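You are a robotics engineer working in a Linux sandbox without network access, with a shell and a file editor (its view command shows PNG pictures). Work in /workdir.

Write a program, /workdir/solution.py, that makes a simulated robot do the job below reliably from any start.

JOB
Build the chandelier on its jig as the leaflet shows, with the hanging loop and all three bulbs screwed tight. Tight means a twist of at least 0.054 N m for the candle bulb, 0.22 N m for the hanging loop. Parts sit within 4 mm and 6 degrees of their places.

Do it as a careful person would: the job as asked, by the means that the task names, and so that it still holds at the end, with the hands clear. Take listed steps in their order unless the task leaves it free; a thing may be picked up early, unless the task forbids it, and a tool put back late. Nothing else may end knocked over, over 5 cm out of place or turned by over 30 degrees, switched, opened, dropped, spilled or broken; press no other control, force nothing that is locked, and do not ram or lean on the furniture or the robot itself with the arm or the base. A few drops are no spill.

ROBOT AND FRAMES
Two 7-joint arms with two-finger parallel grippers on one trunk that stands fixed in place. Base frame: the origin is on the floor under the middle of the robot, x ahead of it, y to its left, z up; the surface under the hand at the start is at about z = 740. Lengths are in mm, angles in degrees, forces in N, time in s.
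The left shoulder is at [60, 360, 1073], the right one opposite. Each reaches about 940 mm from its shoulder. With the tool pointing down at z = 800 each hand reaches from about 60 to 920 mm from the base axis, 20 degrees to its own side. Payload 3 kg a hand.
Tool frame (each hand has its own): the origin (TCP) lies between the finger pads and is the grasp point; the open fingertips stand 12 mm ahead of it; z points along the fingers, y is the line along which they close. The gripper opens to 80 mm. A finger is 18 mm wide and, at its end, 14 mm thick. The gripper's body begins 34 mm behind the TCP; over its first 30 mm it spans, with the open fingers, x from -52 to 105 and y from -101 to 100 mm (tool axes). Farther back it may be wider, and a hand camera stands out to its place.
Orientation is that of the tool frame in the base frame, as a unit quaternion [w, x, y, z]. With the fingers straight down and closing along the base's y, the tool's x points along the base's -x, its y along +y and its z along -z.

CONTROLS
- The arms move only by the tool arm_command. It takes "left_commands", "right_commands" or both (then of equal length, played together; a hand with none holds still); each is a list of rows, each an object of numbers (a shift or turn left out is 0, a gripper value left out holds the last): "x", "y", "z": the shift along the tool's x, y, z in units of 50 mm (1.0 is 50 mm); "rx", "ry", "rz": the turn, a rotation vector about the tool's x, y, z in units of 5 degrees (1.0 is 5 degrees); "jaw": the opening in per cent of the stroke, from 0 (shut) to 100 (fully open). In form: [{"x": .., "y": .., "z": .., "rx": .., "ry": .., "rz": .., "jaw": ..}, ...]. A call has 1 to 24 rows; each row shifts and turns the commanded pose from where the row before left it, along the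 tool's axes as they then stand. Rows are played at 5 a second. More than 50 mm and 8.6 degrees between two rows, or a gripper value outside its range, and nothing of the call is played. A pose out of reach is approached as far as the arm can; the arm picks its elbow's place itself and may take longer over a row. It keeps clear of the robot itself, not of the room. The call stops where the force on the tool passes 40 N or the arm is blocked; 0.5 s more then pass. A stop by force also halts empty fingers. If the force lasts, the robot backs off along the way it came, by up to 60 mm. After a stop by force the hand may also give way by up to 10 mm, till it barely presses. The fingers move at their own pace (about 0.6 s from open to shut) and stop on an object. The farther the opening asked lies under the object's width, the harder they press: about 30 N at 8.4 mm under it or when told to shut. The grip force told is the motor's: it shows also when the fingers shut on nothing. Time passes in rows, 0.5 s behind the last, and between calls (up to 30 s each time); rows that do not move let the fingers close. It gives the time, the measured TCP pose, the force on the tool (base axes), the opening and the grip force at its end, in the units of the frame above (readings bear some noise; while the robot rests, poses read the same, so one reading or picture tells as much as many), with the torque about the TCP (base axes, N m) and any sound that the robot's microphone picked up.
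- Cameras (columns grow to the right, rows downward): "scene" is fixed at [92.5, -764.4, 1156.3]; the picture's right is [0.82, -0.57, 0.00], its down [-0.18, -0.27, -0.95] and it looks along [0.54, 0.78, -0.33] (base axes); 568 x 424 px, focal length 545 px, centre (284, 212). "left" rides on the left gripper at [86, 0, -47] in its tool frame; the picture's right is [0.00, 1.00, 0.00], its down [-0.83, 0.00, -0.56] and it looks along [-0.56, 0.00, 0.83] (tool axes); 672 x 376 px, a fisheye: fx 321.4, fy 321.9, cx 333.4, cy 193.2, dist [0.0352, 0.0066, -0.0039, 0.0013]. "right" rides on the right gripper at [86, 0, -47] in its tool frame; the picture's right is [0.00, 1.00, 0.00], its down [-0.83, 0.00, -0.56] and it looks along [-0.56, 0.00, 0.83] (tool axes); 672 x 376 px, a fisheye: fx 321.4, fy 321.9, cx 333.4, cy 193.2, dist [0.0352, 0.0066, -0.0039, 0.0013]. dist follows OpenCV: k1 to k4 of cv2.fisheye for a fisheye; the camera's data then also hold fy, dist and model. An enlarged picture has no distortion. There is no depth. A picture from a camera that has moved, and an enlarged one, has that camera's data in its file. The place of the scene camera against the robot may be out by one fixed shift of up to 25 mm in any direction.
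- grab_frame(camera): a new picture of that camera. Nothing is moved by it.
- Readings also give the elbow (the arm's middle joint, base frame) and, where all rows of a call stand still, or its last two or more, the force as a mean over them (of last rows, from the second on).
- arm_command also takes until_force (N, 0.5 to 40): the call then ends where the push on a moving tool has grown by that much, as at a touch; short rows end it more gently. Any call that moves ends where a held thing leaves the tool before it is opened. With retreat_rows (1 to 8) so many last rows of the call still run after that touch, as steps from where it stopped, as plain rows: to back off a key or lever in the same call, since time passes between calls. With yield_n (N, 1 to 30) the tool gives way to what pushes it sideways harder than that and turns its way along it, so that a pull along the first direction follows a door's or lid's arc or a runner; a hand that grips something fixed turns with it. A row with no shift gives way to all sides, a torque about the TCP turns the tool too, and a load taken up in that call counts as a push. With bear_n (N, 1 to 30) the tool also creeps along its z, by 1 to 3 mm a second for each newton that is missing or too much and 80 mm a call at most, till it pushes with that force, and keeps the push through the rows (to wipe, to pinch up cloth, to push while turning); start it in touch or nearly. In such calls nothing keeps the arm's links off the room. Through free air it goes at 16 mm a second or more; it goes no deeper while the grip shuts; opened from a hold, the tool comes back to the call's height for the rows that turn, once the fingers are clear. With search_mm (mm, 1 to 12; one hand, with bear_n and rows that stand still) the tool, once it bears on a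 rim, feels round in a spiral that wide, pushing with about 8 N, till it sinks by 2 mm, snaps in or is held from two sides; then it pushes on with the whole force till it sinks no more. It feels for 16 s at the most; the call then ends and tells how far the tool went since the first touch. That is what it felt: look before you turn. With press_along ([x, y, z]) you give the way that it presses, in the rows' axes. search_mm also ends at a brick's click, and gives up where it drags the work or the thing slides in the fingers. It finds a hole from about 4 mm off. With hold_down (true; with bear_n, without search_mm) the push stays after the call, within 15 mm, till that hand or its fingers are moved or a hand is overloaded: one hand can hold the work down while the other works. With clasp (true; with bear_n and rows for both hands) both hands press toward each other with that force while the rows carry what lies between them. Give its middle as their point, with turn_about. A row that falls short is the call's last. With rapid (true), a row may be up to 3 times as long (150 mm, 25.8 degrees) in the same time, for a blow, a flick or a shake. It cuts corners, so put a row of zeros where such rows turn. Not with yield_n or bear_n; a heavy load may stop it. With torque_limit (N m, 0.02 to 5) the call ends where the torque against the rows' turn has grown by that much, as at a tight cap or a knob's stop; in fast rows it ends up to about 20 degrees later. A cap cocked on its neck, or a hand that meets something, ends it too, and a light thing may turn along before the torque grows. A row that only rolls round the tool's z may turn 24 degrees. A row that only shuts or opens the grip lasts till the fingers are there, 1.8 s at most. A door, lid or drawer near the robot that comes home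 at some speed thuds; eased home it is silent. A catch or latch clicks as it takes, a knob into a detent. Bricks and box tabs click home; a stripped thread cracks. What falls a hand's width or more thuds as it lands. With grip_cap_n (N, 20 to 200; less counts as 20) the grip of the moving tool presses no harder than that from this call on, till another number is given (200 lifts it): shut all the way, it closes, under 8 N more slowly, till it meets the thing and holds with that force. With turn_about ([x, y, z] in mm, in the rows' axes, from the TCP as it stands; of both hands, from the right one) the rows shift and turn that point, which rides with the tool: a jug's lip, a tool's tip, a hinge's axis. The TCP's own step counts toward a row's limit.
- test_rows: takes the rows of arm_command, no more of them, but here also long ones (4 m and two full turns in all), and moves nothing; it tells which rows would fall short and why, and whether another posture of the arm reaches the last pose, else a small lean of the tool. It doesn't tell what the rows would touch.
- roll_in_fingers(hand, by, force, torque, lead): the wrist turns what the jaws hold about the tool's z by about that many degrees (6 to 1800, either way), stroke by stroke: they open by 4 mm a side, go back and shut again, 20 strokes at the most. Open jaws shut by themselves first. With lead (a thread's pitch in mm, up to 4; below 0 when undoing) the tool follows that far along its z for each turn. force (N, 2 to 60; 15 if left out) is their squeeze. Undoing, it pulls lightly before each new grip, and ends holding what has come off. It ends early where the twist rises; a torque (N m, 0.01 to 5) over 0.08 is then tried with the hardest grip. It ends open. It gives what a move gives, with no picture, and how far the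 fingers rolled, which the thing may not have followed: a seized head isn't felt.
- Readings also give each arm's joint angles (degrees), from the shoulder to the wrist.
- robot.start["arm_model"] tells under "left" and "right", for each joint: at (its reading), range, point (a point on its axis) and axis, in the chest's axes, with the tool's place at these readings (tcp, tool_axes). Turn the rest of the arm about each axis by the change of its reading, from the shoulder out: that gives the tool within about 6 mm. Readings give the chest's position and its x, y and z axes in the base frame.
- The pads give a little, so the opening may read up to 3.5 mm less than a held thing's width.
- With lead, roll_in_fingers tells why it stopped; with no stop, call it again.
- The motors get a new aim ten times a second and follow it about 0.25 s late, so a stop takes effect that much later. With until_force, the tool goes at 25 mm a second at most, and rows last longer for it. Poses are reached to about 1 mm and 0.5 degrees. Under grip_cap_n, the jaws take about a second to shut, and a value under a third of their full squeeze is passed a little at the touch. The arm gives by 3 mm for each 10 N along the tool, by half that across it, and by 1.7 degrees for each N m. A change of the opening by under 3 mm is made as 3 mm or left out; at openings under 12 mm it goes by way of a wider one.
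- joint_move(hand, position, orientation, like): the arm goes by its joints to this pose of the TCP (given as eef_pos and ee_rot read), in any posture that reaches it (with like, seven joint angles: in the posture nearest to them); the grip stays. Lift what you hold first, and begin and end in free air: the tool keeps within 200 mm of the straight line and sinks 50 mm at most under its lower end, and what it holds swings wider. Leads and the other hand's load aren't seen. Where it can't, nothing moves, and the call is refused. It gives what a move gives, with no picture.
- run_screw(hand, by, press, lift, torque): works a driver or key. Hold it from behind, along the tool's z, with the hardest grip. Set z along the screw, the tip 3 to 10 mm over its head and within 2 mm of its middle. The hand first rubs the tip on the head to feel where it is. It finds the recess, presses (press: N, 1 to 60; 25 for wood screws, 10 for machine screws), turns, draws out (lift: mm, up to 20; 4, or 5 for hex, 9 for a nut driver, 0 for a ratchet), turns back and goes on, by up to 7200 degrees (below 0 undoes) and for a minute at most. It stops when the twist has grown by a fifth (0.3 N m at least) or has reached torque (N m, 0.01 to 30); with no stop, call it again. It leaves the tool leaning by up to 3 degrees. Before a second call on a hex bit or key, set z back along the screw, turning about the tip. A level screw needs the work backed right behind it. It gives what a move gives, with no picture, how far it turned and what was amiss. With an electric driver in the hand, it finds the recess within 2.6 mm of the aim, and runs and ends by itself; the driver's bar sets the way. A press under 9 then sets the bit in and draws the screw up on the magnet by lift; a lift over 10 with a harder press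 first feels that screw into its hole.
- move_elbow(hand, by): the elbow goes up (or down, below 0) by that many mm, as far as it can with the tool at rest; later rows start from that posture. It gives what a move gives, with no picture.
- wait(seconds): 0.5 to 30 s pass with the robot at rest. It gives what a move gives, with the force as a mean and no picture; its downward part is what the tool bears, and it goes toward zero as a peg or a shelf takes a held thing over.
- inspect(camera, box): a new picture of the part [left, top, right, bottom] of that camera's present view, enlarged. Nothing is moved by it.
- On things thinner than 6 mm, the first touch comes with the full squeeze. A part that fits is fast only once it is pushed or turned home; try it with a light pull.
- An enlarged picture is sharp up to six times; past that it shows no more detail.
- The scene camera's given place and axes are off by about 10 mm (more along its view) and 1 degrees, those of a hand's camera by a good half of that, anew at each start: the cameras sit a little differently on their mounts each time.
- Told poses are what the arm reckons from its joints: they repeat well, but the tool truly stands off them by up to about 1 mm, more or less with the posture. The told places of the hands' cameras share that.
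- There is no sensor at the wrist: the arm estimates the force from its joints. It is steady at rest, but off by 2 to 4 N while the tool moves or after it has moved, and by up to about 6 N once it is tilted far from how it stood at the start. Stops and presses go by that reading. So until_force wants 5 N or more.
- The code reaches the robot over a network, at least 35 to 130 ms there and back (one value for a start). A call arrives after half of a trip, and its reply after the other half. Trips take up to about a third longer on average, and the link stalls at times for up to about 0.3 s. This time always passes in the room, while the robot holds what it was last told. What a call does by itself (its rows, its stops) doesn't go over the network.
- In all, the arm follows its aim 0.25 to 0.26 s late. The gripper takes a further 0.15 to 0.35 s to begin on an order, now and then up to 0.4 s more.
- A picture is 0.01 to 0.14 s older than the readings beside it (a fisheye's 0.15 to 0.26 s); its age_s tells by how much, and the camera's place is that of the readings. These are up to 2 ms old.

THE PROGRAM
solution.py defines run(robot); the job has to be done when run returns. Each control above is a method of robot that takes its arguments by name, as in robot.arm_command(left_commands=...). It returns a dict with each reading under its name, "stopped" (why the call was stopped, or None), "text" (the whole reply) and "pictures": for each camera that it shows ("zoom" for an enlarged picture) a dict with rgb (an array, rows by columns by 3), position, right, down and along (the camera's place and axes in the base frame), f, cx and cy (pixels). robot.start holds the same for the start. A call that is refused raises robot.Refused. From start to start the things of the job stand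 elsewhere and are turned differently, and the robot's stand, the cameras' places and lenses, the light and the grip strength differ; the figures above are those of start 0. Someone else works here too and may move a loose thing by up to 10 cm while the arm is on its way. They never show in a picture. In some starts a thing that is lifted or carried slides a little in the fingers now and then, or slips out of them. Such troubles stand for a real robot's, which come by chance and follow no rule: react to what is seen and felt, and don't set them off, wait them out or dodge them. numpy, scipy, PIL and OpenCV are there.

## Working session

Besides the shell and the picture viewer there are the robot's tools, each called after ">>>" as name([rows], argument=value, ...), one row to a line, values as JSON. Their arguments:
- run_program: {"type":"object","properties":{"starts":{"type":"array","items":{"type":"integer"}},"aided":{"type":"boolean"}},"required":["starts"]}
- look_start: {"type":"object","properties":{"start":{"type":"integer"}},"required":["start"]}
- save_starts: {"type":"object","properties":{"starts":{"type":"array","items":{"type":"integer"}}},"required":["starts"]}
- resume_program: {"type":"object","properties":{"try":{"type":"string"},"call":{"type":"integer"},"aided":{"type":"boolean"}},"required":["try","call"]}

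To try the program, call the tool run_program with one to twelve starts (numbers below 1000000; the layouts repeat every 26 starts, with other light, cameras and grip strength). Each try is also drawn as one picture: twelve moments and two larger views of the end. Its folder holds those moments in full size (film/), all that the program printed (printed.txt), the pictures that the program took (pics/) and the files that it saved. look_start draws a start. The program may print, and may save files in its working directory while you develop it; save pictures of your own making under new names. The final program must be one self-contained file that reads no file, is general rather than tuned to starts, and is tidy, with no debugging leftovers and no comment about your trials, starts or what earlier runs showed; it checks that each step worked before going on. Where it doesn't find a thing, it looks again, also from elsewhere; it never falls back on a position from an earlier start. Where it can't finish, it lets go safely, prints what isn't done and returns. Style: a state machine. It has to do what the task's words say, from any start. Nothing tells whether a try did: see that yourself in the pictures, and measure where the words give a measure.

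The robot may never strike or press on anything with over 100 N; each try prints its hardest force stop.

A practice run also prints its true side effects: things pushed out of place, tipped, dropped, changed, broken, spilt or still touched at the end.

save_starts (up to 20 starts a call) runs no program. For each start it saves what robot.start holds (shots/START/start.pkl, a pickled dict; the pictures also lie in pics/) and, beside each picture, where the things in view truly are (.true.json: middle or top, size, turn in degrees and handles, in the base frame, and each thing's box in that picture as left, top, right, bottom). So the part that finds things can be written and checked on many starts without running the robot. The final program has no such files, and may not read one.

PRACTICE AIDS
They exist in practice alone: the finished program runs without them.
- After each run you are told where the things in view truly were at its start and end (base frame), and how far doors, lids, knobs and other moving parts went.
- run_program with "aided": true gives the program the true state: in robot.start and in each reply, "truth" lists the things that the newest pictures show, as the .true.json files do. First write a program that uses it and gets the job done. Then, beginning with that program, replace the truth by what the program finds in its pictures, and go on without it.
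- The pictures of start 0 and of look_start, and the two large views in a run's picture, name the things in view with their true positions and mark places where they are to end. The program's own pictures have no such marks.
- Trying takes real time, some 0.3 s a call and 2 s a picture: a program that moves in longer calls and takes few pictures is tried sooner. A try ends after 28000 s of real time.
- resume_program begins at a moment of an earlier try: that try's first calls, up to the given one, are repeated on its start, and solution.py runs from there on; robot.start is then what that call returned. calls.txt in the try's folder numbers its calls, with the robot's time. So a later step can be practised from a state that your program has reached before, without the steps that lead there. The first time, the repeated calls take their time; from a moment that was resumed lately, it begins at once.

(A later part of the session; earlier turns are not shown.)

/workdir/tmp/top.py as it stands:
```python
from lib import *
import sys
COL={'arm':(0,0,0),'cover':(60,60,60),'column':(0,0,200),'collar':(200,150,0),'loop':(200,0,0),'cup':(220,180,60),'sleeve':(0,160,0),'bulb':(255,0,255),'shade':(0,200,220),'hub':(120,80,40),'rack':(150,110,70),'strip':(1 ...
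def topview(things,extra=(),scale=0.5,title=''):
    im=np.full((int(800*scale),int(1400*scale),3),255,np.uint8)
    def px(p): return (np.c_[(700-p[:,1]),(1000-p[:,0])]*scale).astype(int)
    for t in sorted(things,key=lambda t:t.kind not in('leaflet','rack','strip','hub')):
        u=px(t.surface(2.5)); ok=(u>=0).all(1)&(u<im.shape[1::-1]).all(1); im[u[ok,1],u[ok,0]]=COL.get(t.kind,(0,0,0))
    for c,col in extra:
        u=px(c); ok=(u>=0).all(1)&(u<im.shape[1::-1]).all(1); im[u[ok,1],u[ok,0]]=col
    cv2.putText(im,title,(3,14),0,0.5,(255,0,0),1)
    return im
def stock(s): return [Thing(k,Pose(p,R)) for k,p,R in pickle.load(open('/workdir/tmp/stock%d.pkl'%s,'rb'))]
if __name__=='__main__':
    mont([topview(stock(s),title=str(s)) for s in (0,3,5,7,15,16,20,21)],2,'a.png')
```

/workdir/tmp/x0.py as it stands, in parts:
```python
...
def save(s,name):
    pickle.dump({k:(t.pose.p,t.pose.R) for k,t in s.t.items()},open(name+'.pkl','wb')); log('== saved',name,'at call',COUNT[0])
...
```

```bash
cd /workdir; cat src/k_machine.py src/g_survey.py src/g_calibration.py
```

```text
# ---------------------------------------------------------------------------------------------
# The job
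# ---------------------------------------------------------------------------------------------

class State(Enum):
    FIND_JIG = auto()
    CALIBRATE = auto()
    SURVEY = auto()
    PLAN = auto()
    FETCH = auto()
    HAND_OVER = auto()
    PUT_ASIDE = auto()
    INSERT = auto()
    SCREW = auto()
    RECOVER = auto()
    PUT_BACK = auto()
    SEARCH = auto()
    FINISH = auto()
    GIVE_UP = auto()
    END = auto()


class Builder:
    """The state machine. Each state is the method of its name, which returns the next state."""
    SURVEYS = ((0, 180), (60, 150), (-60, 210))
    MOST_FAILURES, MOST_TRIES = 12, 3

    def __init__(self, robot):
        self.robot = robot
        self.shop = Workshop(robot)
        self.planner = Planner(self.shop)
        self.views = []
        self.seat = self.move = self.origin = self.lost = self.failed = self.trouble = None
        self.failures = self.tries = self.surveys = 0

    def run(self):
        state = State.FIND_JIG
        while state is not State.END:
            try:
                state = getattr(self, state.name.lower())()
            except (StepFailed, self.robot.Refused) as failure:
                self.failed, self.trouble = state, failure
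                self.failures += 1
                state = State.RECOVER if self.failures < self.MOST_FAILURES else State.GIVE_UP
            except CannotFinish as reason:
                self.trouble, state = reason, State.GIVE_UP

    def holder(self):
        return next((arm for arm in self.shop.arms if arm.load), None)

    def find_jig(self):
        find_jig(self.shop)
        return State.CALIBRATE

    def calibrate(self):
        for arm in self.shop.arms[::-1]:
            if not arm.calibrated:
                self.views += calibrate(self.shop, arm)
                self.views += overview(self.shop, arm, *self.SURVEYS[0])
        return State.SURVEY

    def survey(self):
        """Finds all parts that are not known; each further round looks from other places."""
        shop = self.shop
        if not self.views:
            for arm in shop.arms:
                self.views += overview(shop, arm, *self.SURVEYS[self.surveys])
        missing = take_stock(shop, self.views, bool(shop.seats or self.surveys))
        self.views, self.surveys = [], self.surveys + 1
        if missing and self.surveys < len(self.SURVEYS):
            return State.SURVEY
        if missing := [kind for kind in missing if kind not in FIXTURES]:
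            raise CannotFinish("not found: " + ", ".join(missing))
        if not shop.seats:
            shop.lay_out()
        self.surveys = 0
        return State.PLAN

    def plan(self):
        self.seat, self.tries = self.shop.next_seat(), 0
        if self.seat is None:
            return State.FINISH
        if self.seat.part:
            return State.SCREW
        self.move = self.planner.next_plan(self.seat)
        return State.FETCH

    def fetch(self):
        move = self.move
        move.arm.trying, self.origin = move.tool, move.part.pose
        fetch(self.shop, move)
        move.arm.trying = None
        return self.onward()

    def onward(self):
        if self.move.spot:
            return State.PUT_ASIDE
        return State.INSERT if self.holder() is self.move.placer else State.HAND_OVER

    def hand_over(self):
        hand_over(self.shop, self.move.arm, self.move.grip)
        return State.INSERT

    def put_aside(self):
        put_down(self.shop, self.move.arm, self.move.hold, [self.move.spot])
        return State.PLAN

    def insert(self):
        arm, part, seat = self.move.placer, self.move.part, self.seat
        insert(self.shop, arm, seat)
        if seat.thread:
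            seat.part = part
            return State.SCREW
        let_go(self.shop, arm, part, opening_for(TOP_HOLDS[part.kind]))
        return self.confirm(arm, part)

    def screw(self):
        return self.confirm(screw_tight(self.shop, self.seat), self.seat.part)

    def confirm(self, arm, part):
        check_seated(self.shop, arm, self.seat, part)
        self.seat.part, self.seat.done = part, True
        arm.trying, self.failures = None, 0
        return State.PLAN

    def recover(self):
        """After a failed step: sees what the hands still hold, and where to go on from."""
        shop = self.shop
        shop.arms[0].settle()
        if isinstance(self.trouble, PartLost):
            self.lost = self.trouble.part
        for arm in shop.arms:
            arm.aim = arm.pose
            if arm.load and not arm.holds():
                self.lost, arm.load.pose = arm.load, arm.pose * arm.grip
                arm.load = arm.grip = None
            if arm.trying and not self.lost:
                arm.failures.append(arm.trying)
            arm.trying = None
        if self.lost:
            return State.SEARCH
        if self.holder():
            self.tries += 1
            return self.onward() if self.tries < self.MOST_TRIES else State.PUT_BACK
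        if self.failed in (State.FIND_JIG, State.CALIBRATE, State.SURVEY):
            return self.failed
        return State.PLAN

    def put_back(self):
        shop, arm = self.shop, self.holder()
        part, hold, origin = arm.load, self.move.hold, self.origin
        if arm is not self.move.arm:
            hold, origin = TOP_HOLDS[part.kind], Pose((*origin.p[:2], TABLE))
        put_down(shop, arm, hold, [origin] + [spot for _, spot in self.planner.spots(part, origin)])
        return State.PLAN

    def search(self):
        """Looks for a lost part: on its seat, then round where it was last, then everywhere."""
        shop, part, seat = self.shop, self.lost, self.seat
        place = vec(*part.pose(part.shape.middle)[:2], TABLE)
        if part in shop.things:
            shop.things.remove(part)
        if seat.part is part:
            seat.part = None
        views = look_round(shop, place)
        self.lost = None
        if part.kind == seat.kind and (found := find_on_seat(shop, seat, views)):
            shop.things.append(found)
            if seat.thread or seat.bears(found.pose):
                seat.part, seat.done = found, not seat.thread
        check_neighbours(shop, views, place)
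        missing = take_stock(shop, views, True, place)
        return State.SURVEY if set(missing) - set(FIXTURES) else State.PLAN

    def finish(self):
        for arm in self.shop.arms:
            self.shop.park(arm)
        print("The chandelier is built.")
        return State.END

    def give_up(self):
        steps = [self.put_back] if self.holder() else []
        for step in steps + [partial(self.shop.park, arm) for arm in self.shop.arms]:
            try:
                step()
            except (StepFailed, self.robot.Refused) as failure:
                print(f"While stopping: {failure}.")
        undone = [seat.kind for seat in self.shop.seats if not seat.done] or ["everything"]
        print(f"Stopped: {self.trouble}. Not done: {', '.join(undone)}.")
        return State.END


def run(robot):
    Builder(robot).run()
# ---------------------------------------------------------------------------------------------
# Finding the parts and what else stands on the table
# ---------------------------------------------------------------------------------------------

# How a thing looks: how many there are, its material and a point that shows it, its ways of
# resting (as laid out, and after a fall), how finely it is searched for, and the least score.
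Look = namedtuple("Look", "count material probe laid fallen step sure", defaults=(3, 0.47))


def turned_round(tipped, step, span=360):
    return [rot_z(yaw) @ tipped for yaw in range(-span // 2, span // 2, step)]


UPRIGHT, TIPPED = [np.eye(3)], turned_round(rot_y(90), 10, 180)
LOOKS = {
    "leaflet": Look(1, None, (0, 0, 0), turned_round(np.eye(3), 2, 64), [], 9, 0.55),
    "arm": Look(3, "black", (0, 0, 70), turned_round(np.eye(3), 20),
                turned_round(rot_x(90), 8) + turned_round(rot_x(-90), 8), 4, 0.35),
    "strip": Look(1, "wood", (0, 0, 15), turned_round(np.eye(3), 5, 180), [], 5),
    "cover": Look(1, "black", (0, 0, 16), UPRIGHT, []),
    "cup": Look(3, "brass", (19, 0, 2), UPRIGHT, []),
    "collar": Look(1, "brass", (0, 0, 12), UPRIGHT, TIPPED),
    "column": Look(1, "black", (0, 0, 37), UPRIGHT, TIPPED),
    "loop": Look(1, "black", (0, 0, 16), turned_round(rot_y(107), 15), UPRIGHT),
    "bulb": Look(3, "white", (0, 0, 42), turned_round(rot_y(95), 15), []),
    "sleeve": Look(3, "cream", (0, 0, 25), UPRIGHT, TIPPED),
    "shade": Look(3, "cream", (0, 0, 55), UPRIGHT, TIPPED, 3, 0.42),
}
TURNED_PARTS = ("arm", "loop")
RACK_REST = 8.0


def is_upright(pose):
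    return pose.axis[2] > 0.9


def nearest_rest(kind, rotation):
    """The way of resting that a part which is put down like this comes to."""
    yaws = (bearing(rotation[:, 0]), bearing(rotation[:, 2]))
    rests = [rot_z(yaws[0])] if rotation[2, 2] > 0.9 else []
    rests += [rot_z(yaws[1] - bearing(rest[:, 2])) @ rest
              for rest in LOOKS[kind].laid + LOOKS[kind].fallen if rest[2, 2] < 0.9]
    return max(rests, key=lambda rest: (rest * rotation).sum(), default=rot_z(yaws[0]))


def resting(kind, rotation):
    """The thing's pose when it rests on z = 0 in this way, with its probe over the origin."""
    probe = rotation @ LOOKS[kind].probe
    if rotation[2, 2] > 0.9:
        height = RACK_REST if kind == "arm" else 0.0
    else:
        height = -(SHAPES[kind].surface(2.5) @ rotation.T)[:, 2].min()
    return Pose((-probe[0], -probe[1], height), rotation)


def likely_places(kind, rest, places, views):
    """The places where most of the views show the thing's material."""
    if LOOKS[kind].material is None:
        return places[places[:, 0] > places[:, 0].mean()]
    probes = places + rest(LOOKS[kind].probe)
    votes = np.zeros(len(places))
    for view in views:
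        uv = view.project(probes)
        shown = view.shows(uv) & (np.linalg.norm(probes - view.pose.p, axis=1) < 620)
        votes += shown * (view.shows_material(LOOKS[kind].material, uv) - 0.45)
    return places[votes > 0.6]


def refit(shop, thing, views, slack):
    """Fits a thing that rests on the table to the views, from a guess up to `slack` mm off."""
    middle = thing.pose(thing.shape.middle)
    if not is_upright(thing.pose):
        spread = [slack, slack, 1.5, 5, 5, 8]
    else:
        spread = [slack, slack, 0.7, 0, 0, 0 if LOOKS[thing.kind].laid is UPRIGHT else 6]
    return fit_shape(thing.shape, nearest_views(views, middle, 6), thing.pose, spread, Pose(middle),
                     shop.around(thing), slack)


def find(shop, kind, count, views, places, fallen=False):
    """Up to `count` things of a kind at these places of the table; the clearest come first."""
    look, found = LOOKS[kind], []
    places = places[shop.is_bare(places)]
    for rotations in (look.laid, look.fallen if fallen else []):
        rests = [resting(kind, rotation) for rotation in rotations]
        likely = likely_places(kind, rests[0], places, views) if rests else []
        if len(likely):
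            scores = scan(SHAPES[kind], rests, likely, views, look.step)
            for _ in range(count + 2):
                rest, place = np.unravel_index(scores.argmax(), scores.shape)
                if scores[rest, place] > 0.12:
                    guess = Thing(kind, rests[rest].shifted(likely[place]))
                    found.append(refit(shop, guess, views, look.step))
                    scores[:, np.linalg.norm(likely - likely[place], axis=1) < 25] = 0
    things = []
    for fit in sorted(found, key=lambda fit: -fit.score):
        apart = all(flat_distance(fit.pose(look.probe), thing.pose(look.probe)) > 30
                    for thing in things)
        if fit.score > look.sure and apart:
            things.append(Thing(kind, fit.pose))
    return things[:count]


def add_rack(shop):
    """The rack stands under the three arms."""
    arms = [arm.pose for arm in shop.of_kind("arm")]
    if len(arms) == 3 and not shop.of_kind("rack"):
        middle = np.mean([pose.p for pose in arms], 0)
        facing = bearing(sum(pose.R[:, 0] for pose in arms))
        shop.things.append(Thing("rack", Pose((*middle[:2], TABLE), rot_z(facing))))


def table_places(shop, step):
    x, y, _ = shop.hub.pose.p
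    return grid((x - 280, x + 400), (y - 660, y + 620), step)


def overview(shop, arm, shift=0.0, azimuth=180.0):
    """Pictures of this arm's half of the table."""
    frames = []
    for ahead, aside in ((150, 0), (150, 220), (150, 440), (-130, 440), (-130, 220)):
        point = shop.hub.pose.p + vec(ahead + shift, arm.side * (aside - abs(shift)), 0)
        if visit(shop, arm, point, 330, azimuth, 22):
            frames.append(arm.frame())
    return frames


def look_round(shop, place):
    """Pictures of a place of the table from several sides, by the nearer arm if it can."""
    frames = []
    for arm in sorted(shop.arms, key=lambda arm: flat_distance(arm.shoulder, place)):
        for azimuth in (180, 110, 250, 50, 310):
            if len(frames) < 4 and visit(shop, arm, place, 230, azimuth, 15):
                frames.append(arm.frame())
    return frames


def check_neighbours(shop, views, place):
    """Measures the loose parts near a place anew, and forgets those that are no longer there."""
    for part in shop.loose():
        if flat_distance(part.pose.p, place) < 150:
            fit = refit(shop, part, views, 4)
            if fit.score > LOOKS[part.kind].sure:
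                part.pose = fit.pose
            elif fit.score:
                shop.things.remove(part)


def find_on_seat(shop, seat, views):
    """A part that has dropped on to its seat, or part of the way, if the views show one."""
    likeness = Thing(seat.kind, seat.goal)
    near = nearest_views(views, likeness.pose(likeness.shape.middle), 4)
    fit = max((fit_shape(likeness.shape, near, seat.goal.shifted(UP * height), [1, 1, 3, 2, 2, 2],
                         None, shop.around(likeness)) for height in np.arange(-seat.thread, seat.depth + 3, 4)),
              key=lambda fit: fit.score)
    return Thing(seat.kind, fit.pose) if fit.score > 0.5 else None


def take_stock(shop, views, fallen, near=None):
    """Adds what the views show of the things not yet known; returns the kinds still missing."""
    for kind, look in LOOKS.items():
        missing = look.count - len(shop.of_kind(kind))
        if missing and (near is None or kind not in FIXTURES):
            places = table_places(shop, look.step)
            if near is not None:
                places = places[np.linalg.norm(places - near, axis=1) < 220]
            shop.things += find(shop, kind, missing, views, places, fallen)
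            add_rack(shop)
            shop.arms[0].settle()
    return [kind for kind, look in LOOKS.items() if len(shop.of_kind(kind)) < look.count]
# ---------------------------------------------------------------------------------------------
# Finding the jig and calibrating the cameras on it
# ---------------------------------------------------------------------------------------------

HUB_MARKS = np.array([(*corner, HUB_TOP) for corner in HEXAGON.polygon] + [(0, 0, STEM_TOP)])
CALIBRATION_STANCES = ((50, 15), (0, -8), (0, 22), (-50, 5), (-90, 30), (-140, 15), (-180, 34))
ROUGH_SPREAD = (12, 12, 12, 2, 2, 2)
LOOKOUTS = ((380, -30), (260, -30), (380, -280), (380, 60))


def grid(xs, ys, step):
    lines = np.arange(*xs, step), np.arange(*ys, step), [TABLE]
    return np.stack(np.meshgrid(*lines), -1).reshape(-1, 3)


def stance_over(arm, point, height, azimuth, tilt):
    """A tool pose, `height` over the table, that looks at the point; it leans as far as it must."""
    about = np.cross(UP, heading(bearing(arm.shoulder - point)))
    for lean in (0, 8, 16, 24, 32):
        rotation = turn(lean * about) @ tool_rotation(azimuth, tilt)
        camera = Pose(R=rotation) * CAMERA
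        distance = (point[2] - TABLE - height - camera.p[2]) / camera.axis[2]
        stance = Pose(point - distance * camera.axis - camera.p, rotation)
        if camera.axis[2] < -0.6 and arm.strain([stance])[0] < 2.5:
            return stance
    return None


def visit(shop, arm, point, height, azimuth, tilt):
    """Points the camera at the point, if the arm can; tells whether it does."""
    stance = stance_over(arm, point, height, azimuth, tilt)
    if stance is None:
        return False
    try:
        shop.travel(arm, stance.shifted(UP * shop.headroom(arm, stance)))
    except StepFailed:
        return False
    arm.settle()
    return True


def best_match(shape, rests, places, views, step, spread):
    scores = scan(shape, rests, places, views, step)
    rest, place = np.unravel_index(scores.argmax(), scores.shape)
    guess = rests[rest].shifted(places[place])
    return fit_shape(shape, views, guess, spread, search=step)


def find_jig(shop):
    arm = shop.arms[1]
    rests = [Pose(R=rot_z(yaw)) for yaw in range(-88, 90, 8)]
    places = grid((330, 850), (-330, 330), 6)
    for lookout in (None, *LOOKOUTS):
        if lookout:
            shop.travel(arm, Pose((*lookout, TABLE + 350), tool_rotation(180)))
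        fit = best_match(SHAPES["jig"], rests, places, [arm.frame()], 6, [6, 6, 6, 1, 1, 5])
        if fit.score > 0.6:
            shop.hub = Thing("hub", fit.pose)
            shop.things = [shop.hub]
            return
    raise CannotFinish("the jig was not found")


def pad_marks(frames, width):
    """The outer front corners of the dark finger pads: their places, and where they are seen."""
    view = frames[0]
    picture = np.max([frame.rgb.mean(2, np.float32) for frame in frames], 0)
    corners = np.array([(9.2, side * (width / 2 + 9.5), 10.2) for side in (-1, 1)])
    ahead, outward = np.mgrid[-17:17:0.1, -17:17:0.1]
    seen = []
    for corner in corners:
        offsets = np.stack([0 * ahead, np.sign(corner[1]) * outward, ahead], -1)
        uv = view.project(view.tool(corner + offsets))
        front, flank = np.gradient(ndimage.gaussian_filter(sample(picture, uv), 3.5))
        response = (np.maximum(ndimage.uniform_filter1d(flank, 90, 0, origin=44), 0) ** 0.5
                    * np.maximum(ndimage.uniform_filter1d(front, 60, 1, origin=29), 0))
        response[np.hypot(ahead, outward) > 8] = 0
        seen.append(uv[np.unravel_index(response.argmax(), response.shape)])
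    return view, view.tool(corners), np.array(seen)


def rough_mount(views, hub):
    """The camera's shift along its view that lets the jig's outline fit best."""
    def score(mount):
        for view in views:
            view.pose = view.told * mount
        return sum(fit_shape(SHAPES["jig"], [view], hub, ROUGH_SPREAD, search=30).score
                   for view in views)

    return max((Pose(UP * depth) for depth in (0, -11, 11, -22, 22)), key=score)


def adjust(views, mount, hub, shape, spread, search=0.0, pads=None):
    """The camera's mount and the hub's pose that agree best with all the views."""
    marks = []
    for view in views:
        view.pose = view.told * mount
        fit = fit_shape(shape, [view], hub, spread, search=search)
        if fit.score > 0.45:
            marks.append((view, view.project(fit.pose(HUB_MARKS))))
    if len(marks) < 4:
        raise StepFailed("too few good views of the jig")

    def gaps(change):
        moved = hub * small_pose(change[6:])
        found = [turn_of(moved.R)[:2]]
        pairs = [(view, moved(HUB_MARKS), seen) for view, seen in marks]
        for view, points, seen in pairs + ([pads] if pads else []):
            view.pose = view.told * mount * small_pose(change[:6])
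            found.append((view.project(points) - seen).ravel() * 300 / view.f)
        return np.concatenate(found)

    change = least_squares(gaps, np.zeros(12), loss="soft_l1").x
    return mount * small_pose(change[:6]), hub * small_pose(change[6:])


def facing_pockets(hub, views):
    """The hub's pose, turned so that its x points along a pocket."""
    def brightness(pose):
        pockets = pose([POCKET_RADIUS * heading(a) + HUB_TOP * UP for a in (0, 120, 240)])
        return sum(float(sample(view.rgb, view.project(pockets)).sum()) for view in views)

    return min((hub * Pose(R=rot_z(yaw)) for yaw in (0, 60)), key=brightness)


def calibrate(shop, arm):
    """Finds how the camera sits on the hand, and how far the arm's readings are off."""
    hub, views, frames = shop.hub.pose, [], []
    for azimuth, tilt in CALIBRATION_STANCES:
        if visit(shop, arm, hub((0, 0, 110)), 320, 180 + arm.side * azimuth, tilt):
            views.append(arm.zoom(hub(HUB_MARKS), 45))
            frames.append(arm.frame())
    mount, hub = adjust(views, rough_mount(views[:3], hub), hub, SHAPES["jig"], ROUGH_SPREAD, 30)
    for _ in range(2):
        frames[0].pose = frames[0].told * mount
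        mount, hub = adjust(views, mount, hub, SHAPES["hub"], [2, 2, 2, 0.5, 0.5, 0.5],
                            pads=pad_marks(frames, arm.width))
    hub = facing_pockets(hub, views)
    if not shop.other(arm).calibrated:
        shop.hub.pose = Pose((*hub.p[:2], TABLE), rot_z(bearing(hub.R[:, 0])))
    error = hub.p - shop.hub.pose.p
    arm.mount, arm.bias, arm.calibrated = mount, arm.bias + error, True
    arm.aim = arm.pose
    for frame in frames:
        frame.pose, frame.tool = (frame.told * mount).shifted(-error), frame.tool.shifted(-error)
    return frames
```

```bash
cd /workdir; cat src/c_vision.py; cat tmp/dev.py tmp/full.py; cat tmp/p1.py; ls runs/033_start0 runs/033_start0/pics
```

```text
# ---------------------------------------------------------------------------------------------
# Pictures and outline fitting
# ---------------------------------------------------------------------------------------------

def sample(image, uv):
    """The picture's values at any array of (column, row) places."""
    flat = uv.reshape(-1, 2).astype(np.float32)
    padded = np.concatenate([flat, np.zeros((-len(flat) % 1024, 2), np.float32)])
    values = cv2.remap(image, padded.reshape(-1, 1024, 2), None, cv2.INTER_LINEAR,
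                       borderMode=cv2.BORDER_REPLICATE)
    return values.reshape(-1, *image.shape[2:])[:len(flat)].reshape(uv.shape[:-1] + image.shape[2:])


# Each material's test on the logarithms of brightness, yellowness and redness.
MATERIALS = {
    "black": lambda bright, yellow, red: (bright < -0.8) & (yellow < 0.3),
    "brass": lambda bright, yellow, red: yellow > 0.36,
    "wood": lambda bright, yellow, red: (yellow > 0.14) & (red > 0.05),
    "cream": lambda bright, yellow, red: (abs(yellow - 0.13) < 0.095) & (red < 0.1) & (bright > -1),
    "white": lambda bright, yellow, red: bright > 0.05,
}


def shrunk(data, scale):
    """A picture and its camera's data at a smaller scale."""
    rgb = cv2.resize(data["rgb"], None, fx=scale, fy=scale, interpolation=cv2.INTER_AREA)
    cx, cy = ((data[key] + 0.5) * scale - 0.5 for key in ("cx", "cy"))
    return dict(data, rgb=rgb, f=data["f"] * scale, cx=cx, cy=cy)


class Lens:
    """A pinhole or fisheye camera at a pose."""

    def __init__(self, data, pose):
        self.data, self.pose = data, pose
        self.f = data["f"]
        self.size = vec(data["rgb"].shape[1], data["rgb"].shape[0])

    def project(self, points):
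        local = self.pose.inverse()(points)
        off = np.maximum(np.hypot(local[..., 0], local[..., 1]), 1e-9)
        if self.data.get("model") == "fisheye":
            angle = np.arctan2(off, local[..., 2])
            scale = angle * np.polyval([*self.data["dist"][::-1], 1], angle ** 2) / off
        else:
            scale = 1 / np.maximum(local[..., 2], 1e-3)
        focal = vec(self.f, self.data.get("fy", self.f))
        return local[..., :2] * scale[..., None] * focal + vec(self.data["cx"], self.data["cy"])

    def shows(self, uv, margin=3):
        return ((uv > margin) & (uv < self.size - 1 - margin)).all(-1)


class View(Lens):
    """A hand camera's picture, with the camera's corrected pose and the tool's pose."""

    def __init__(self, data, mount, tool, width, bias):
        axes = np.array([data["right"], data["down"], data["along"]]).T
        self.told = Pose(data["position"] - bias, Rotation.from_matrix(axes).as_matrix())
        super().__init__(data, self.told * mount)
        self.rgb, self.tool, self.fingers = data["rgb"], tool, fingers(width)
        self.masks = {}

    @lru_cache(maxsize=16)
    def gradients(self, blur):
        """Slopes of brightness and of two colour differences, in units of a clear edge."""
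        red, green, blue = np.sqrt(self.rgb.astype(np.float32) + 6).transpose(2, 0, 1)
        layers = np.dstack([(red + green + blue) / 3, 1.5 * (red + green - 2 * blue),
                            1.5 * (red - green)])
        layers = cv2.GaussianBlur(layers, (0, 0), blur)
        slopes = np.stack([cv2.Sobel(layers, cv2.CV_32F, *order, scale=1 / 8)
                           for order in ((1, 0), (0, 1))])
        noise = np.median(np.abs(slopes[:, ::4, ::4]), axis=(0, 1, 2))
        slopes /= 6 * noise + 0.03 / blur
        return slopes

    def shows_material(self, material, uv):
        """Whether a material's colour, judged against the table's, is seen near these places."""
        if material not in self.masks:
            small = cv2.resize(self.rgb, None, fx=0.25, fy=0.25, interpolation=cv2.INTER_AREA)
            small = cv2.morphologyEx(cv2.blur(small, (3, 3)), cv2.MORPH_CLOSE, np.ones((15, 15)))
            table = cv2.resize(cv2.medianBlur(small, 25), self.rgb.shape[1::-1])
            ratio = (cv2.GaussianBlur(self.rgb, (0, 0), 1.5) + 6.0) / (table + 6.0)
            red, green, blue = np.log(ratio).transpose(2, 0, 1)
            mask = MATERIALS[material](green, green - blue, red - green).astype(np.uint8)
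            self.masks[material] = cv2.dilate(cv2.erode(mask, np.ones((3, 3))), np.ones((13, 13)))
        return sample(self.masks[material], uv) > 0

    def edge_strength(self, uv, normals, blur):
        """How clearly an edge with these normals passes through these places (0 upward)."""
        across, down = (sample(slope, uv) for slope in self.gradients(blur))
        nx, ny = normals[..., :1], normals[..., 1:]
        over = np.linalg.norm(across * nx + down * ny, axis=-1)
        along = np.linalg.norm(across * ny - down * nx, axis=-1)
        return np.maximum(over - 1.5 * np.maximum(along - 0.4, 0), 0)


SIGHT_STEPS = np.r_[0:12:0.6, 12:60:1.2, 60:250:4.0]
FINGER_STEPS = np.arange(70, 135, 2.0)
Fit = namedtuple("Fit", "pose score")


def picture_normals(view, pose, points, tangents):
    ends = view.project(pose([points, points + 0.1 * tangents]))
    return unit(ends[1] - ends[0])[:, ::-1] * (1, -1)


def visible_outline(shape, pose, view, others=(), spacing=1.0):
    """Outline points that the view shows, in the shape's frame, and their picture normals."""
    points, tangents = shape.outline(pose.inverse()(view.pose.p), spacing)
    world = pose(points)
    uv = view.project(world)
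    keep = view.shows(uv, 6)
    toward = unit(view.pose.p - world)
    sight = world[:, None] + toward[:, None] * SIGHT_STEPS[:, None]
    for other, at in ((shape, pose), *others):
        offset = at(other.middle) - world
        along = np.clip((offset * toward).sum(1, keepdims=True), 0, None)
        near = keep & (np.linalg.norm(offset - along * toward, axis=1) < other.radius)
        if not other.clear and near.any():
            keep[near] = ~other.hides(at.inverse()(sight[near])).any(1)
    near_hand = view.pose.p - toward[:, None] * FINGER_STEPS[:, None]
    nearer = FINGER_STEPS < np.linalg.norm(world - view.pose.p, axis=1)[:, None] + 2
    keep &= ~(view.fingers.hides(view.tool.inverse()(near_hand)) & nearer).any(1)
    return points[keep], picture_normals(view, pose, points[keep], tangents[keep])


def best_shift(view, uv, normals, reach):
    """The shift in the picture, up to `reach` pixels, that lays the outline on most edges."""
    step = 1.5 if reach < 14 else 3.0 if reach < 60 else 4.5
    line = np.arange(-math.ceil(reach / step), math.ceil(reach / step) + 1) * step
    shifts = np.stack(np.meshgrid(line, line), -1).reshape(-1, 2)
    shifts = shifts[np.hypot(*shifts.T) <= reach + step]
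    some = slice(None, None, max(1, len(uv) // 130))
    strength = view.edge_strength(uv[some] + shifts[:, None], normals[some], step * 0.7)
    score = (strength / (strength + 1.5)).mean(1)
    return shifts[np.argmax(score * (1 - 0.15 * (np.hypot(*shifts.T) / reach) ** 2))]


def nearest_edges(view, uv, normals, reach):
    """For each outline point the distance along its normal to the best edge, and its weight."""
    blur = 1.2 if reach < 6 else 2.1
    offsets = np.arange(-reach, reach + 0.1, 0.5)
    places = uv[:, None] + normals[:, None] * offsets[:, None]
    strength = view.edge_strength(places, normals[:, None], blur)
    peak = (strength[:, 1:-1] >= strength[:, :-2]) & (strength[:, 1:-1] > strength[:, 2:])
    merit = peak * strength[:, 1:-1] / (strength[:, 1:-1] + 1.5)
    best = np.argmax(merit * np.exp(-0.7 * (offsets[1:-1] / reach) ** 2), axis=1)
    rows = np.arange(len(uv))
    left, middle, right = (strength[rows, best + i] for i in range(3))
    between = 0.25 * (left - right) / np.minimum(left - 2 * middle + right, -1e-6)
    weight = peak[rows, best] * middle ** 2 / (middle ** 2 + 1.0)
    return offsets[best + 1] + np.clip(between, -0.5, 0.5), weight


def fit_shape(shape, views, guess, spread, frame=None, others=(), search=0.0):
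    """Moves `guess` until the shape's outline lies on the edges in the views.

    `spread` holds the expected errors: shifts along and turns about the axes of `frame`.
    `search` is how far off (mm) the guess may be in the first view. The score is the share of
    the outline that found an edge.
    """
    frame = frame or Pose(guess.p)
    spread = np.maximum(np.array(spread, float), 1e-3)
    local = frame.inverse() * guess
    change = np.zeros(6)

    def pose_at(six):
        return frame * small_pose(six) * local

    def slopes(view, points):
        uv = view.project(pose_at(change)(points))
        return uv, np.stack([(view.project(pose_at(change + 0.01 * e)(points)) - uv) / 0.01
                             for e in np.eye(6)], -1)

    def solve(rows, targets, weights):
        normal = rows.T @ (rows * weights[:, None]) + np.diag(spread ** -2.0)
        return np.linalg.solve(normal, rows.T @ (targets * weights) - change / spread ** 2)

    def outlines():
        seen = []
        for view in views:
            pixel = np.linalg.norm(view.pose.p - guess.p) / view.f
            points, normals = visible_outline(shape, pose_at(change), view, others,
                                              max(0.7, 2.5 * pixel))
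            if len(points) >= 12:
                seen.append((view, points, normals, pixel))
        return seen

    if search:
        for view, points, normals, pixel in outlines()[:1]:
            uv, slope = slopes(view, points)
            shift = best_shift(view, uv, normals, search / pixel)
            change += solve(slope.mean(0), shift, np.ones(2))
    score = 0.0
    for round_, reach in enumerate((9, 7, 5, 4, 3, 3, 2.5)):
        if round_ in (0, 2, 5):
            seen = outlines()
        if not seen:
            return Fit(guess, 0.0)
        rows, gaps, weights = [], [], []
        for view, points, normals, pixel in seen:
            uv, slope = slopes(view, points)
            gap, weight = nearest_edges(view, uv, normals, reach if pixel < 0.6 else 2 + reach / 5)
            rows.append(np.einsum("nij,ni->nj", slope, normals))
            gaps.append(gap)
            weights.append(weight)
        rows, gaps, weights = (np.concatenate(x) for x in (rows, gaps, weights))
        step = np.zeros(6)
        for _ in range(4):
            agree = 1 / (1 + ((gaps - rows @ step) / (0.35 * reach)) ** 2)
            step = solve(rows, gaps, 0.1 * weights * agree ** 2)
        change += step
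        score = float(np.mean(weights * np.exp(-0.5 * ((gaps - rows @ step) / 1.3) ** 2)))
    return Fit(pose_at(change), score)


def nearest_views(views, point, count):
    """The views that show the point from nearest by; those with it near their edge come later."""
    def remoteness(view):
        return np.linalg.norm(view.pose.p - point) + 120 * (not view.shows(view.project(point), 25))

    return sorted((view for view in views if view.shows(view.project(point), -25)),
                  key=remoteness)[:count]


@lru_cache(maxsize=2000)
def rough_outline(shape, direction, spacing):
    """The outline points and tangents that are seen from about this direction."""
    eye = shape.middle + 400 * unit(direction)
    points, tangents = shape.outline(eye, spacing)
    sight = points[:, None] + unit(eye - points)[:, None] * SIGHT_STEPS[:, None]
    keep = ~shape.hides(sight).any(1)
    return points[keep], tangents[keep]


def scan(shape, rests, places, views, step):
    """For each way of resting and each place, the share of the outline that lies on edges."""
    scores = np.zeros((len(rests), len(places)))
    tiles = np.unique(places[:, :2] // 80, axis=0, return_inverse=True)[1].ravel()
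    for tile in np.unique(tiles):
        here = places[tiles == tile]
        middle = here.mean(0)
        nearest = nearest_views(views, middle, 6)
        for i, rest in enumerate(rests):
            found, sought, pose = 0.0, 20.0, rest.shifted(middle)
            for view in nearest:
                eye = pose.inverse()(view.pose.p) - shape.middle
                points, tangents = rough_outline(shape, tuple(np.round(8 * unit(eye))), 1.5 * step)
                uv = view.project(rest(points) + here[:, None])
                blur = 0.6 * max(2, round(step * view.f / np.linalg.norm(view.pose.p - middle)))
                strength = view.edge_strength(uv, picture_normals(view, pose, points, tangents), blur)
                shown = view.shows(uv, 6)
                found += (shown * strength / (strength + 1.5)).sum(1)
                sought += shown.sum(1)
                if view is not nearest[0] and (found + 5 < 0.18 * sought).all():
                    break
            scores[i, tiles == tile] = found / sought
    return scores

# ---- development harness ----
import pickle, os, time, traceback, sys
np.set_printoptions(suppress=True, precision=1, linewidth=200)
LOG = open('dev.txt', 'w') if __name__ != 'offline' else sys.stdout
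def log(*a):
    print(*a, file=LOG); LOG.flush()
COUNT = [0]
TRUTH = {}
class Spy:
    def __init__(s, robot):
        s.r = robot; s.start = robot.start; s.Refused = robot.Refused; s.calls = open('calls_dev.txt', 'w')
    def __getattr__(s, name):
        def f(**k):
            t = time.time()
            try:
                r = getattr(s.r, name)(**k)
            except s.r.Refused as e:
                print('REFUSED', name, e, file=s.calls); s.calls.flush(); raise
            COUNT[0] += 1
            h = k.get('hand') or k.get('camera') or ('left' if 'left_commands' in k else 'right')
            o = {a: (len(b) if a.endswith('commands') else b) for a, b in k.items()}
            if h + '_eef_pos' in r and name not in ('inspect', 'grab_frame', 'test_rows'):
                print(COUNT[0], '%.1f' % r['time'], name, o, 'p', np.array(r[h + '_eef_pos']), 'F', np.array(r[h + '_force']), 'M', r[h + '_moment'], 'w', r[h + '_grip_width'], r[h + '_finger_force'], r['stopped'], 'q', np.array(r[h + '_joint angles']).round().astype(int).tolist(), 'e', np.array(r[h + '_elbow']).round().astype(int).tolist(),
                      '|', ' '.join(l for l in r['text'].split('\n') if not l.startswith(('left_', 'right_', 'time', 'chest'))) [:400], '%.1fs' % (time.time() - t), file=s.calls)
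            else:
                print(COUNT[0], name, o, r['text'][:200].replace('\n', ' ') if name == 'test_rows' else '', '%.1fs' % (time.time() - t), file=s.calls)
            s.calls.flush()
            if r.get('truth') is not None: TRUTH['now'] = r['truth']
            return r
        return f
_view = Arm.view
def _keep(self, data):
    v = _view(self, data)
    z = dict(data, hand=self.name, tool=(v.tool.p, v.tool.R), width=self.width, bias=self.bias, mount=(self.mount.p, self.mount.R), truth=TRUTH.get('now'), n=COUNT[0])
    z['jpg'] = cv2.imencode('.png', z.pop('rgb')[:, :, ::-1])[1]
    os.makedirs('v', exist_ok=True) if False else None
    pickle.dump(z, open('v%04d.pkl' % COUNT[0], 'wb'))
    v.n = COUNT[0]
    return v
Arm.view = _keep
_fit = fit_shape
FITS = []
def fit_shape(shape, views, guess, spread, frame=None, others=(), search=0.0):
    f = _fit(shape, views, guess, spread, frame, others, search)
    name = next((k for k, s in SHAPES.items() if s is shape), '?')
    ns = [getattr(v, 'n', 0) for v in views]
    log('   fit', name, ns, 'at', f.pose.p, 'd', f.pose.p - guess.p, 'r', turn_of(f.pose.R @ guess.R.T), 'score %.2f' % f.score)
    FITS.append((name, ns, (guess.p, guess.R), (f.pose.p, f.pose.R), f.score))
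    pickle.dump(FITS, open('fits.pkl', 'wb'))
    return f
def _state(self):
    s=self.shop
    return dict(things=[(t.kind,t.pose.p,t.pose.R) for t in s.things],seats=[(s.things.index(x.part) if x.part in s.things else None,x.done) for x in s.seats],
      arms=[((a.mount.p,a.mount.R),a.bias,a.parked,a.lane) for a in s.arms],area=s.area.points if s.area else None,call=COUNT[0]+BASE[0],start={k:v for k,v in START.items()})
BASE=[0]; START={}
def _wrap(name):
    f=getattr(Builder,name)
    def g(self):
        rd=self.shop.arms[0].readings
        if name=='plan':
            pickle.dump(_state(self),open('st%04d.pkl'%(COUNT[0]+BASE[0]),'wb'))
        log('##',name,'call',COUNT[0]+BASE[0],'t',rd['time'],self.seat.kind if self.seat else '',('TROUBLE: %s'%self.trouble)[:260] if name in('recover','give_up') else '')
        if name=='recover': print('R',COUNT[0]+BASE[0],self.failed.name,self.seat.kind if self.seat else '',str(self.trouble)[:60])
        r=f(self)
        if name=='plan' and r is State.FETCH:
            p=self.move; log('   PLAN',p.part.kind,p.part.pose.p,p.arm.name,'az %.0f tilt %.0f'%(bearing(p.tool.R[:,0]),angle_between(p.tool.axis,-UP)),p.hold,p.placer.name,p.spot.p if p.spot else 'seat','%.1f'%p.cost)
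        if name=='calibrate':
            for a in self.shop.arms: log('CAL',a.name,a.mount.p,turn_of(a.mount.R).round(2).tolist(),a.bias,self.shop.hub.pose.p)
        if name=='survey' and not os.path.exists('stock.pkl'): pickle.dump([(t.kind,t.pose.p,t.pose.R) for t in self.shop.things],open('stock.pkl','wb'))
        if name in('insert','screw','fetch','hand_over','put_aside'): tr(self.move.part.kind if self.move else self.seat.kind)
        return r
    setattr(Builder,name,g)
for _s in State:
    if _s is not State.END: _wrap(_s.name.lower())
def tr(name):
    t=TRUTH.get('now') or []
    t=t['things'] if isinstance(t,dict) else t
    if t: log('   truth',[(x['centre'],x['yaw'],x['tilt']) for x in t if name in x['name']])
def run(robot):
    spy=Spy(robot); st=None
    if 'arm_model' not in robot.start or 'left' not in robot.start.get('pictures',{}) or robot.start['time']>0:
        st=pickle.load(open(open('/workdir/tmp/resume.txt').read().strip(),'rb'))
        spy.start=dict(robot.start,**st['start']); BASE[0]=COUNT[0]=st['call']; BASE[0]=0
    START.update(arm_model=spy.start['arm_model'],pictures={h:dict(spy.start['pictures'][h],rgb=np.zeros((376,672,0),np.uint8)) for h in HANDS})
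    b=Builder(spy); s=b.shop
    try:
        if st:
            s.things=[Thing(k,Pose(p,R)) for k,p,R in st['things']]; s.hub=s.of_kind('hub')[0]; s.lay_out(); s.area=Delaunay(st['area'])
            for x,(i,d) in zip(s.seats,st['seats']): x.part,x.done=(None if i is None else s.things[i]),d
            for a,(m,bias,parked,lane) in zip(s.arms,st['arms']): a.mount,a.bias,a.parked,a.lane,a.calibrated=Pose(*m),bias,parked,lane,True; a.aim=a.pose
            b.find_jig=lambda:State.PLAN
        b.run()
        log('## END',s.arms[0].readings['time'],time.process_time())
    except Exception: log(traceback.format_exc()); print('EXC')
from top import *
import sys
class Fake: start=pickle.load(open('../shots/0/start.pkl','rb'))
def describe(t): return 'az %.0f tilt %.0f'%(bearing(t.R[:,0]),angle_between(t.axis,-UP))
def sim(s,verbose=False):
    shop=Workshop(Fake); shop.things=stock(s); shop.hub=shop.of_kind('hub')[0]; shop.lay_out(); P=Planner(shop); t0=time.time(); out=[]; worst=0
    for seat in shop.seats:
        while not seat.done:
            t=time.time()
            try: p=P.next_plan(seat)
            except CannotFinish as e:
                print(s,'FAIL',e,[(x.pose.p,bearing(x.pose.axis)) for x in shop.loose() if x.kind==seat.kind],seat.goal.p,' '.join(out),flush=True); return shop
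            worst=max(worst,time.time()-t)
            if verbose: print('  ',p.part.kind,p.part.pose.p,p.arm.name,describe(p.tool),'->',p.placer.name,p.spot.p if p.spot else describe(P.scene([p.part],seat).seating(p.placer,p.grip).tool),'cost %.1f'%p.cost,'%.1fs'%(time.time()-t))
            tl=round(angle_between(p.tool.axis,-UP))
            if p.spot: p.part.pose=p.spot; out.append('(%s%s%d:%d)'%(p.part.kind,p.arm.name[0].upper(),tl,p.cost))
            else: p.part.pose=seat.goal.shifted(-UP*seat.thread); seat.part=p.part; seat.done=True; out.append('%s%s%s:%d'%(p.part.kind[:3],p.arm.name[0].upper(),tl or '',p.cost))
    print(s,'OK %.0fs worst %.0f'%(time.time()-t0,worst),' '.join(out),flush=True); return shop
if __name__=='__main__':
    for s in sys.argv[1:]: sim(int(s),len(sys.argv)==2)
runs/033_start0:
calls.txt
calls_dev.txt
dev.txt
film
film.png
pics
printed.txt
solution.py
v0009.pkl
v0013.pkl
v0018.pkl
v0019.pkl
v0021.pkl
v0027.pkl
v0031.pkl
v0041.pkl

runs/033_start0/pics:
000_left.json
000_left.png
000_right.json
000_right.png
000_scene.json
000_scene.png
007_scene.json
007_scene.png
009_scene.json
009_scene.png
010_left.json
010_left.png
014_scene.json
014_scene.png
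015_left.json
015_left.png
021_zoom.json
021_zoom.png
022_zoom.json
022_zoom.png
024_zoom.json
024_zoom.png
031_scene.json
031_scene.png
032_left.json
032_left.png
035_scene.json
035_scene.png
036_left.json
036_left.png
043_scene.json
043_scene.png
046_scene.json
046_scene.png
047_left.json
047_left.png
```

View /workdir/start0/pics/000_scene.png

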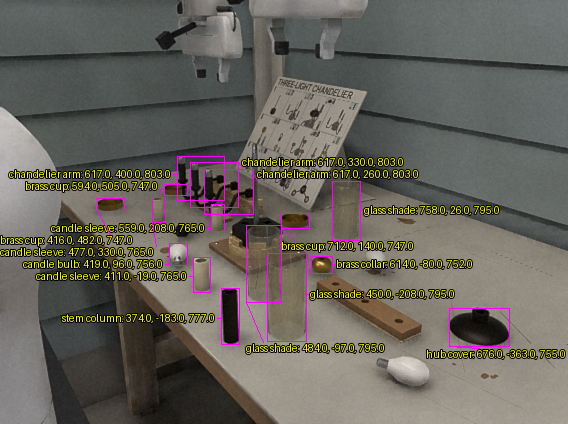

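View /workdir/runs/033_start0/film.png

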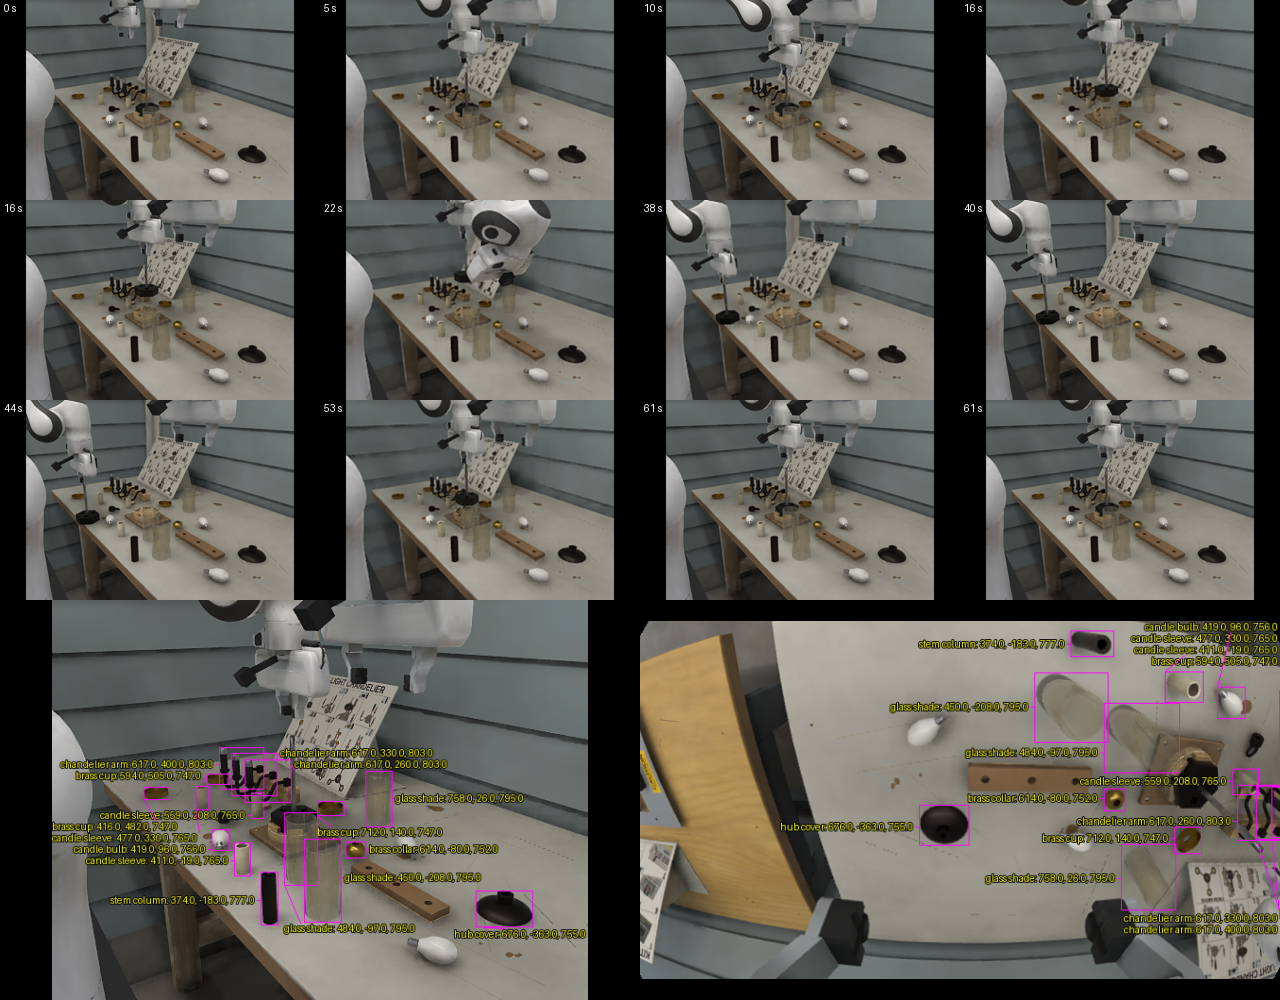

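```bash
cd /workdir/runs/033_start0; cut -c1-200 calls_dev.txt | tail -32; python3 -c "
from PIL import Image
ims=[Image.open('pics/'+n).convert('RGB') for n in ['021_zoom.png','022_zoom.png','024_zoom.png','032_left.png','036_left.png','047_left.png']]
print([i.size for i in ims])
W=Image.new('RGB',(1500,1000))
for k,i in enumerate(ims):
    i.thumbnail((500,500)); W.paste(i,((k%3)*500,(k//3)*500))
W.save('/workdir/tmp/m.png')"
```

```text
10 15.1 arm_command {'left_commands': 20, 'until_force': 25} p [ 559.5   49.8 1015.4] F [-1.3  2.  -7.3] M [-0.1, -0.19, -0.23] w 9.9 29.7 None q [16, 10, 16, 114, -4, 56, 34] e [183, 300, 1370] | lef
11 16.2 wait {'seconds': 0.5} p [ 450.3 -329.6 1100. ] F [-0.7  0.2 -0.7] M [-0.06, -0.07, 0.01] w 79.9 0.0 None q [5, -29, -1, 143, 0, 66, 5] e [-20, -368, 1389] |  0.6s
12 grab_frame {'camera': 'scene'}  0.5s
13 grab_frame {'camera': 'left'}  0.8s
14 18.0 arm_command {'left_commands': 4} p [ 559.5   50.3 1070.2] F [-1.1  1.5 -6.4] M [-0.11, -0.2, -0.24] w 9.9 29.9 None q [16, 7, 17, 110, -2, 63, 33] e [167, 305, 1377] | left joints allow a turn
15 19.1 wait {'seconds': 0.5} p [ 450.3 -329.6 1100. ] F [-0.7  0.  -0.9] M [-0.02, -0.06, -0.04] w 79.9 0.0 None q [5, -29, -1, 143, 0, 66, 5] e [-20, -368, 1389] |  0.6s
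16 22.4 arm_command {'right_commands': 13} p [ 529.9 -150.1  950.1] F [-1.6  1.   1.2] M [0.04, -0.4, -0.17] w 79.9 0.0 None q [10, 4, 6, 137, 60, 45, 59] e [160, -334, 1383] | right joints allow a tu
17 23.5 wait {'seconds': 0.5} p [ 529.8 -150.4  950. ] F [-2.   0.7  0.6] M [0.09, -0.39, -0.16] w 79.9 0.0 None q [10, 4, 6, 137, 60, 45, 59] e [160, -334, 1383] |  0.7s
18 inspect {'camera': 'right', 'box': [273, 0, 497, 82]}  0.8s
19 inspect {'camera': 'right', 'box': [285, 0, 442, 134]}  0.8s
20 27.0 arm_command {'right_commands': 13} p [ 449.8 -329.8 1100.1] F [-0.8  0.7 -0.3] M [-0.14, -0.07, -0.09] w 79.9 0.0 None q [5, -29, 0, 143, 0, 66, 4] e [-21, -367, 1389] | right joints allow a t
21 inspect {'camera': 'left', 'box': [262, 7, 402, 147]}  0.8s
22 30.2 arm_command {'left_commands': 12} p [ 359.5  179.8 1069.7] F [ 1.6  0.  -7.6] M [0.15, -0.01, -0.06] w 9.9 29.6 None q [18, -37, 12, 153, 8, 64, 24] e [-63, 381, 1375] | left joints allow a tu
23 33.2 arm_command {'left_commands': 12} p [359.1 180.  954.7] F [ 0.1  0.9 -4.4] M [-0.1, -0.07, -0.01] w 9.9 30.6 None q [18, -25, 15, 163, 9, 42, 24] e [-5, 358, 1393] | left joints allow a turn a
24 38.4 arm_command {'left_commands': 24, 'until_force': 8} p [359.6 179.4 905.2] F [-0.3  0.4 -5.5] M [0.07, -0.1, 0.06] w 9.9 30.1 stopped in row 22 (left hand): the force on the tool changed by as 
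25 39.5 wait {'seconds': 0.5} p [ 450.2 -330.  1100. ] F [-1.1  1.3 -0.5] M [-0.14, -0.15, 0.01] w 79.9 0.1 None q [5, -29, 0, 143, 0, 66, 5] e [-21, -367, 1389] |  0.8s
26 grab_frame {'camera': 'scene'}  0.4s
27 grab_frame {'camera': 'left'}  0.8s
28 41.0 arm_command {'left_commands': 1} p [359.7 179.3 905.4] F [-1.   1.   1.7] M [0.03, -0.16, -0.08] w 30.0 0.1 None q [17, -16, 16, 165, 9, 31, 25] e [42, 341, 1399] | left joints allow a turn ab
29 43.6 wait {'seconds': 2} p [ 450.1 -330.  1100.1] F [-1.1  1.3 -0.5] M [-0.14, -0.14, 0.01] w 79.9 0.1 None q [5, -29, 0, 143, 0, 66, 5] e [-21, -367, 1389] |  1.1s
30 grab_frame {'camera': 'scene'}  0.4s
31 grab_frame {'camera': 'left'}  0.6s
32 45.1 arm_command {'left_commands': 1} p [359.7 179.3 905.3] F [-1.3  0.8  2. ] M [0.02, -0.15, -0.08] w 9.9 30.4 None q [17, -16, 16, 165, 9, 31, 25] e [42, 341, 1399] | left joints allow a turn ab
33 48.4 arm_command {'left_commands': 13} p [ 359.3  179.7 1029.9] F [-0.9  1.1 -8.5] M [-0.14, -0.22, -0.2] w 9.9 29.3 None q [18, -34, 13, 157, 9, 57, 24] e [-50, 375, 1380] | left joints allow a tu
34 53.0 arm_command {'left_commands': 20} p [559.8  50.  980.8] F [-0.6  0.5 -7.4] M [-0.08, -0.02, -0.05] w 9.9 30.3 None q [16, 13, 17, 116, -5, 51, 35] e [196, 297, 1363] | left joints allow a turn
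35 56.9 arm_command {'left_commands': 20, 'until_force': 8} p [560.   50.4 946.2] F [ 0.1  1.7 -4.3] M [-0.12, -0.15, 0.04] w 9.9 30.2 stopped in row 16 (left hand): the force on the tool changed by a
36 58.0 wait {'seconds': 0.5} p [ 450.2 -330.  1100. ] F [-0.9 -0.2 -0.9] M [0.09, -0.17, 0.03] w 79.9 0.0 None q [5, -29, 0, 143, 0, 66, 5] e [-21, -367, 1389] |  0.6s
37 grab_frame {'camera': 'scene'}  0.4s
38 59.4 arm_command {'left_commands': 1} p [560.2  50.3 946.4] F [-0.8  2.1  0.2] M [-0.17, -0.25, -0.02] w 30.0 0.2 None q [16, 16, 16, 118, -6, 47, 36] e [210, 293, 1355] | left joints allow a turn 
39 60.4 arm_command {'left_commands': 2} p [559.3  49.9 999.9] F [-1.4  0.7 -0.3] M [0.07, -0.16, -0.14] w 30.0 0.1 None q [16, 12, 17, 115, -4, 54, 35] e [189, 299, 1367] | left joints allow a turn a
40 grab_frame {'camera': 'scene'}  0.5s
41 grab_frame {'camera': 'left'}  0.7s
[(672, 672), (672, 672), (672, 672), (672, 376), (672, 376), (672, 376)]
```

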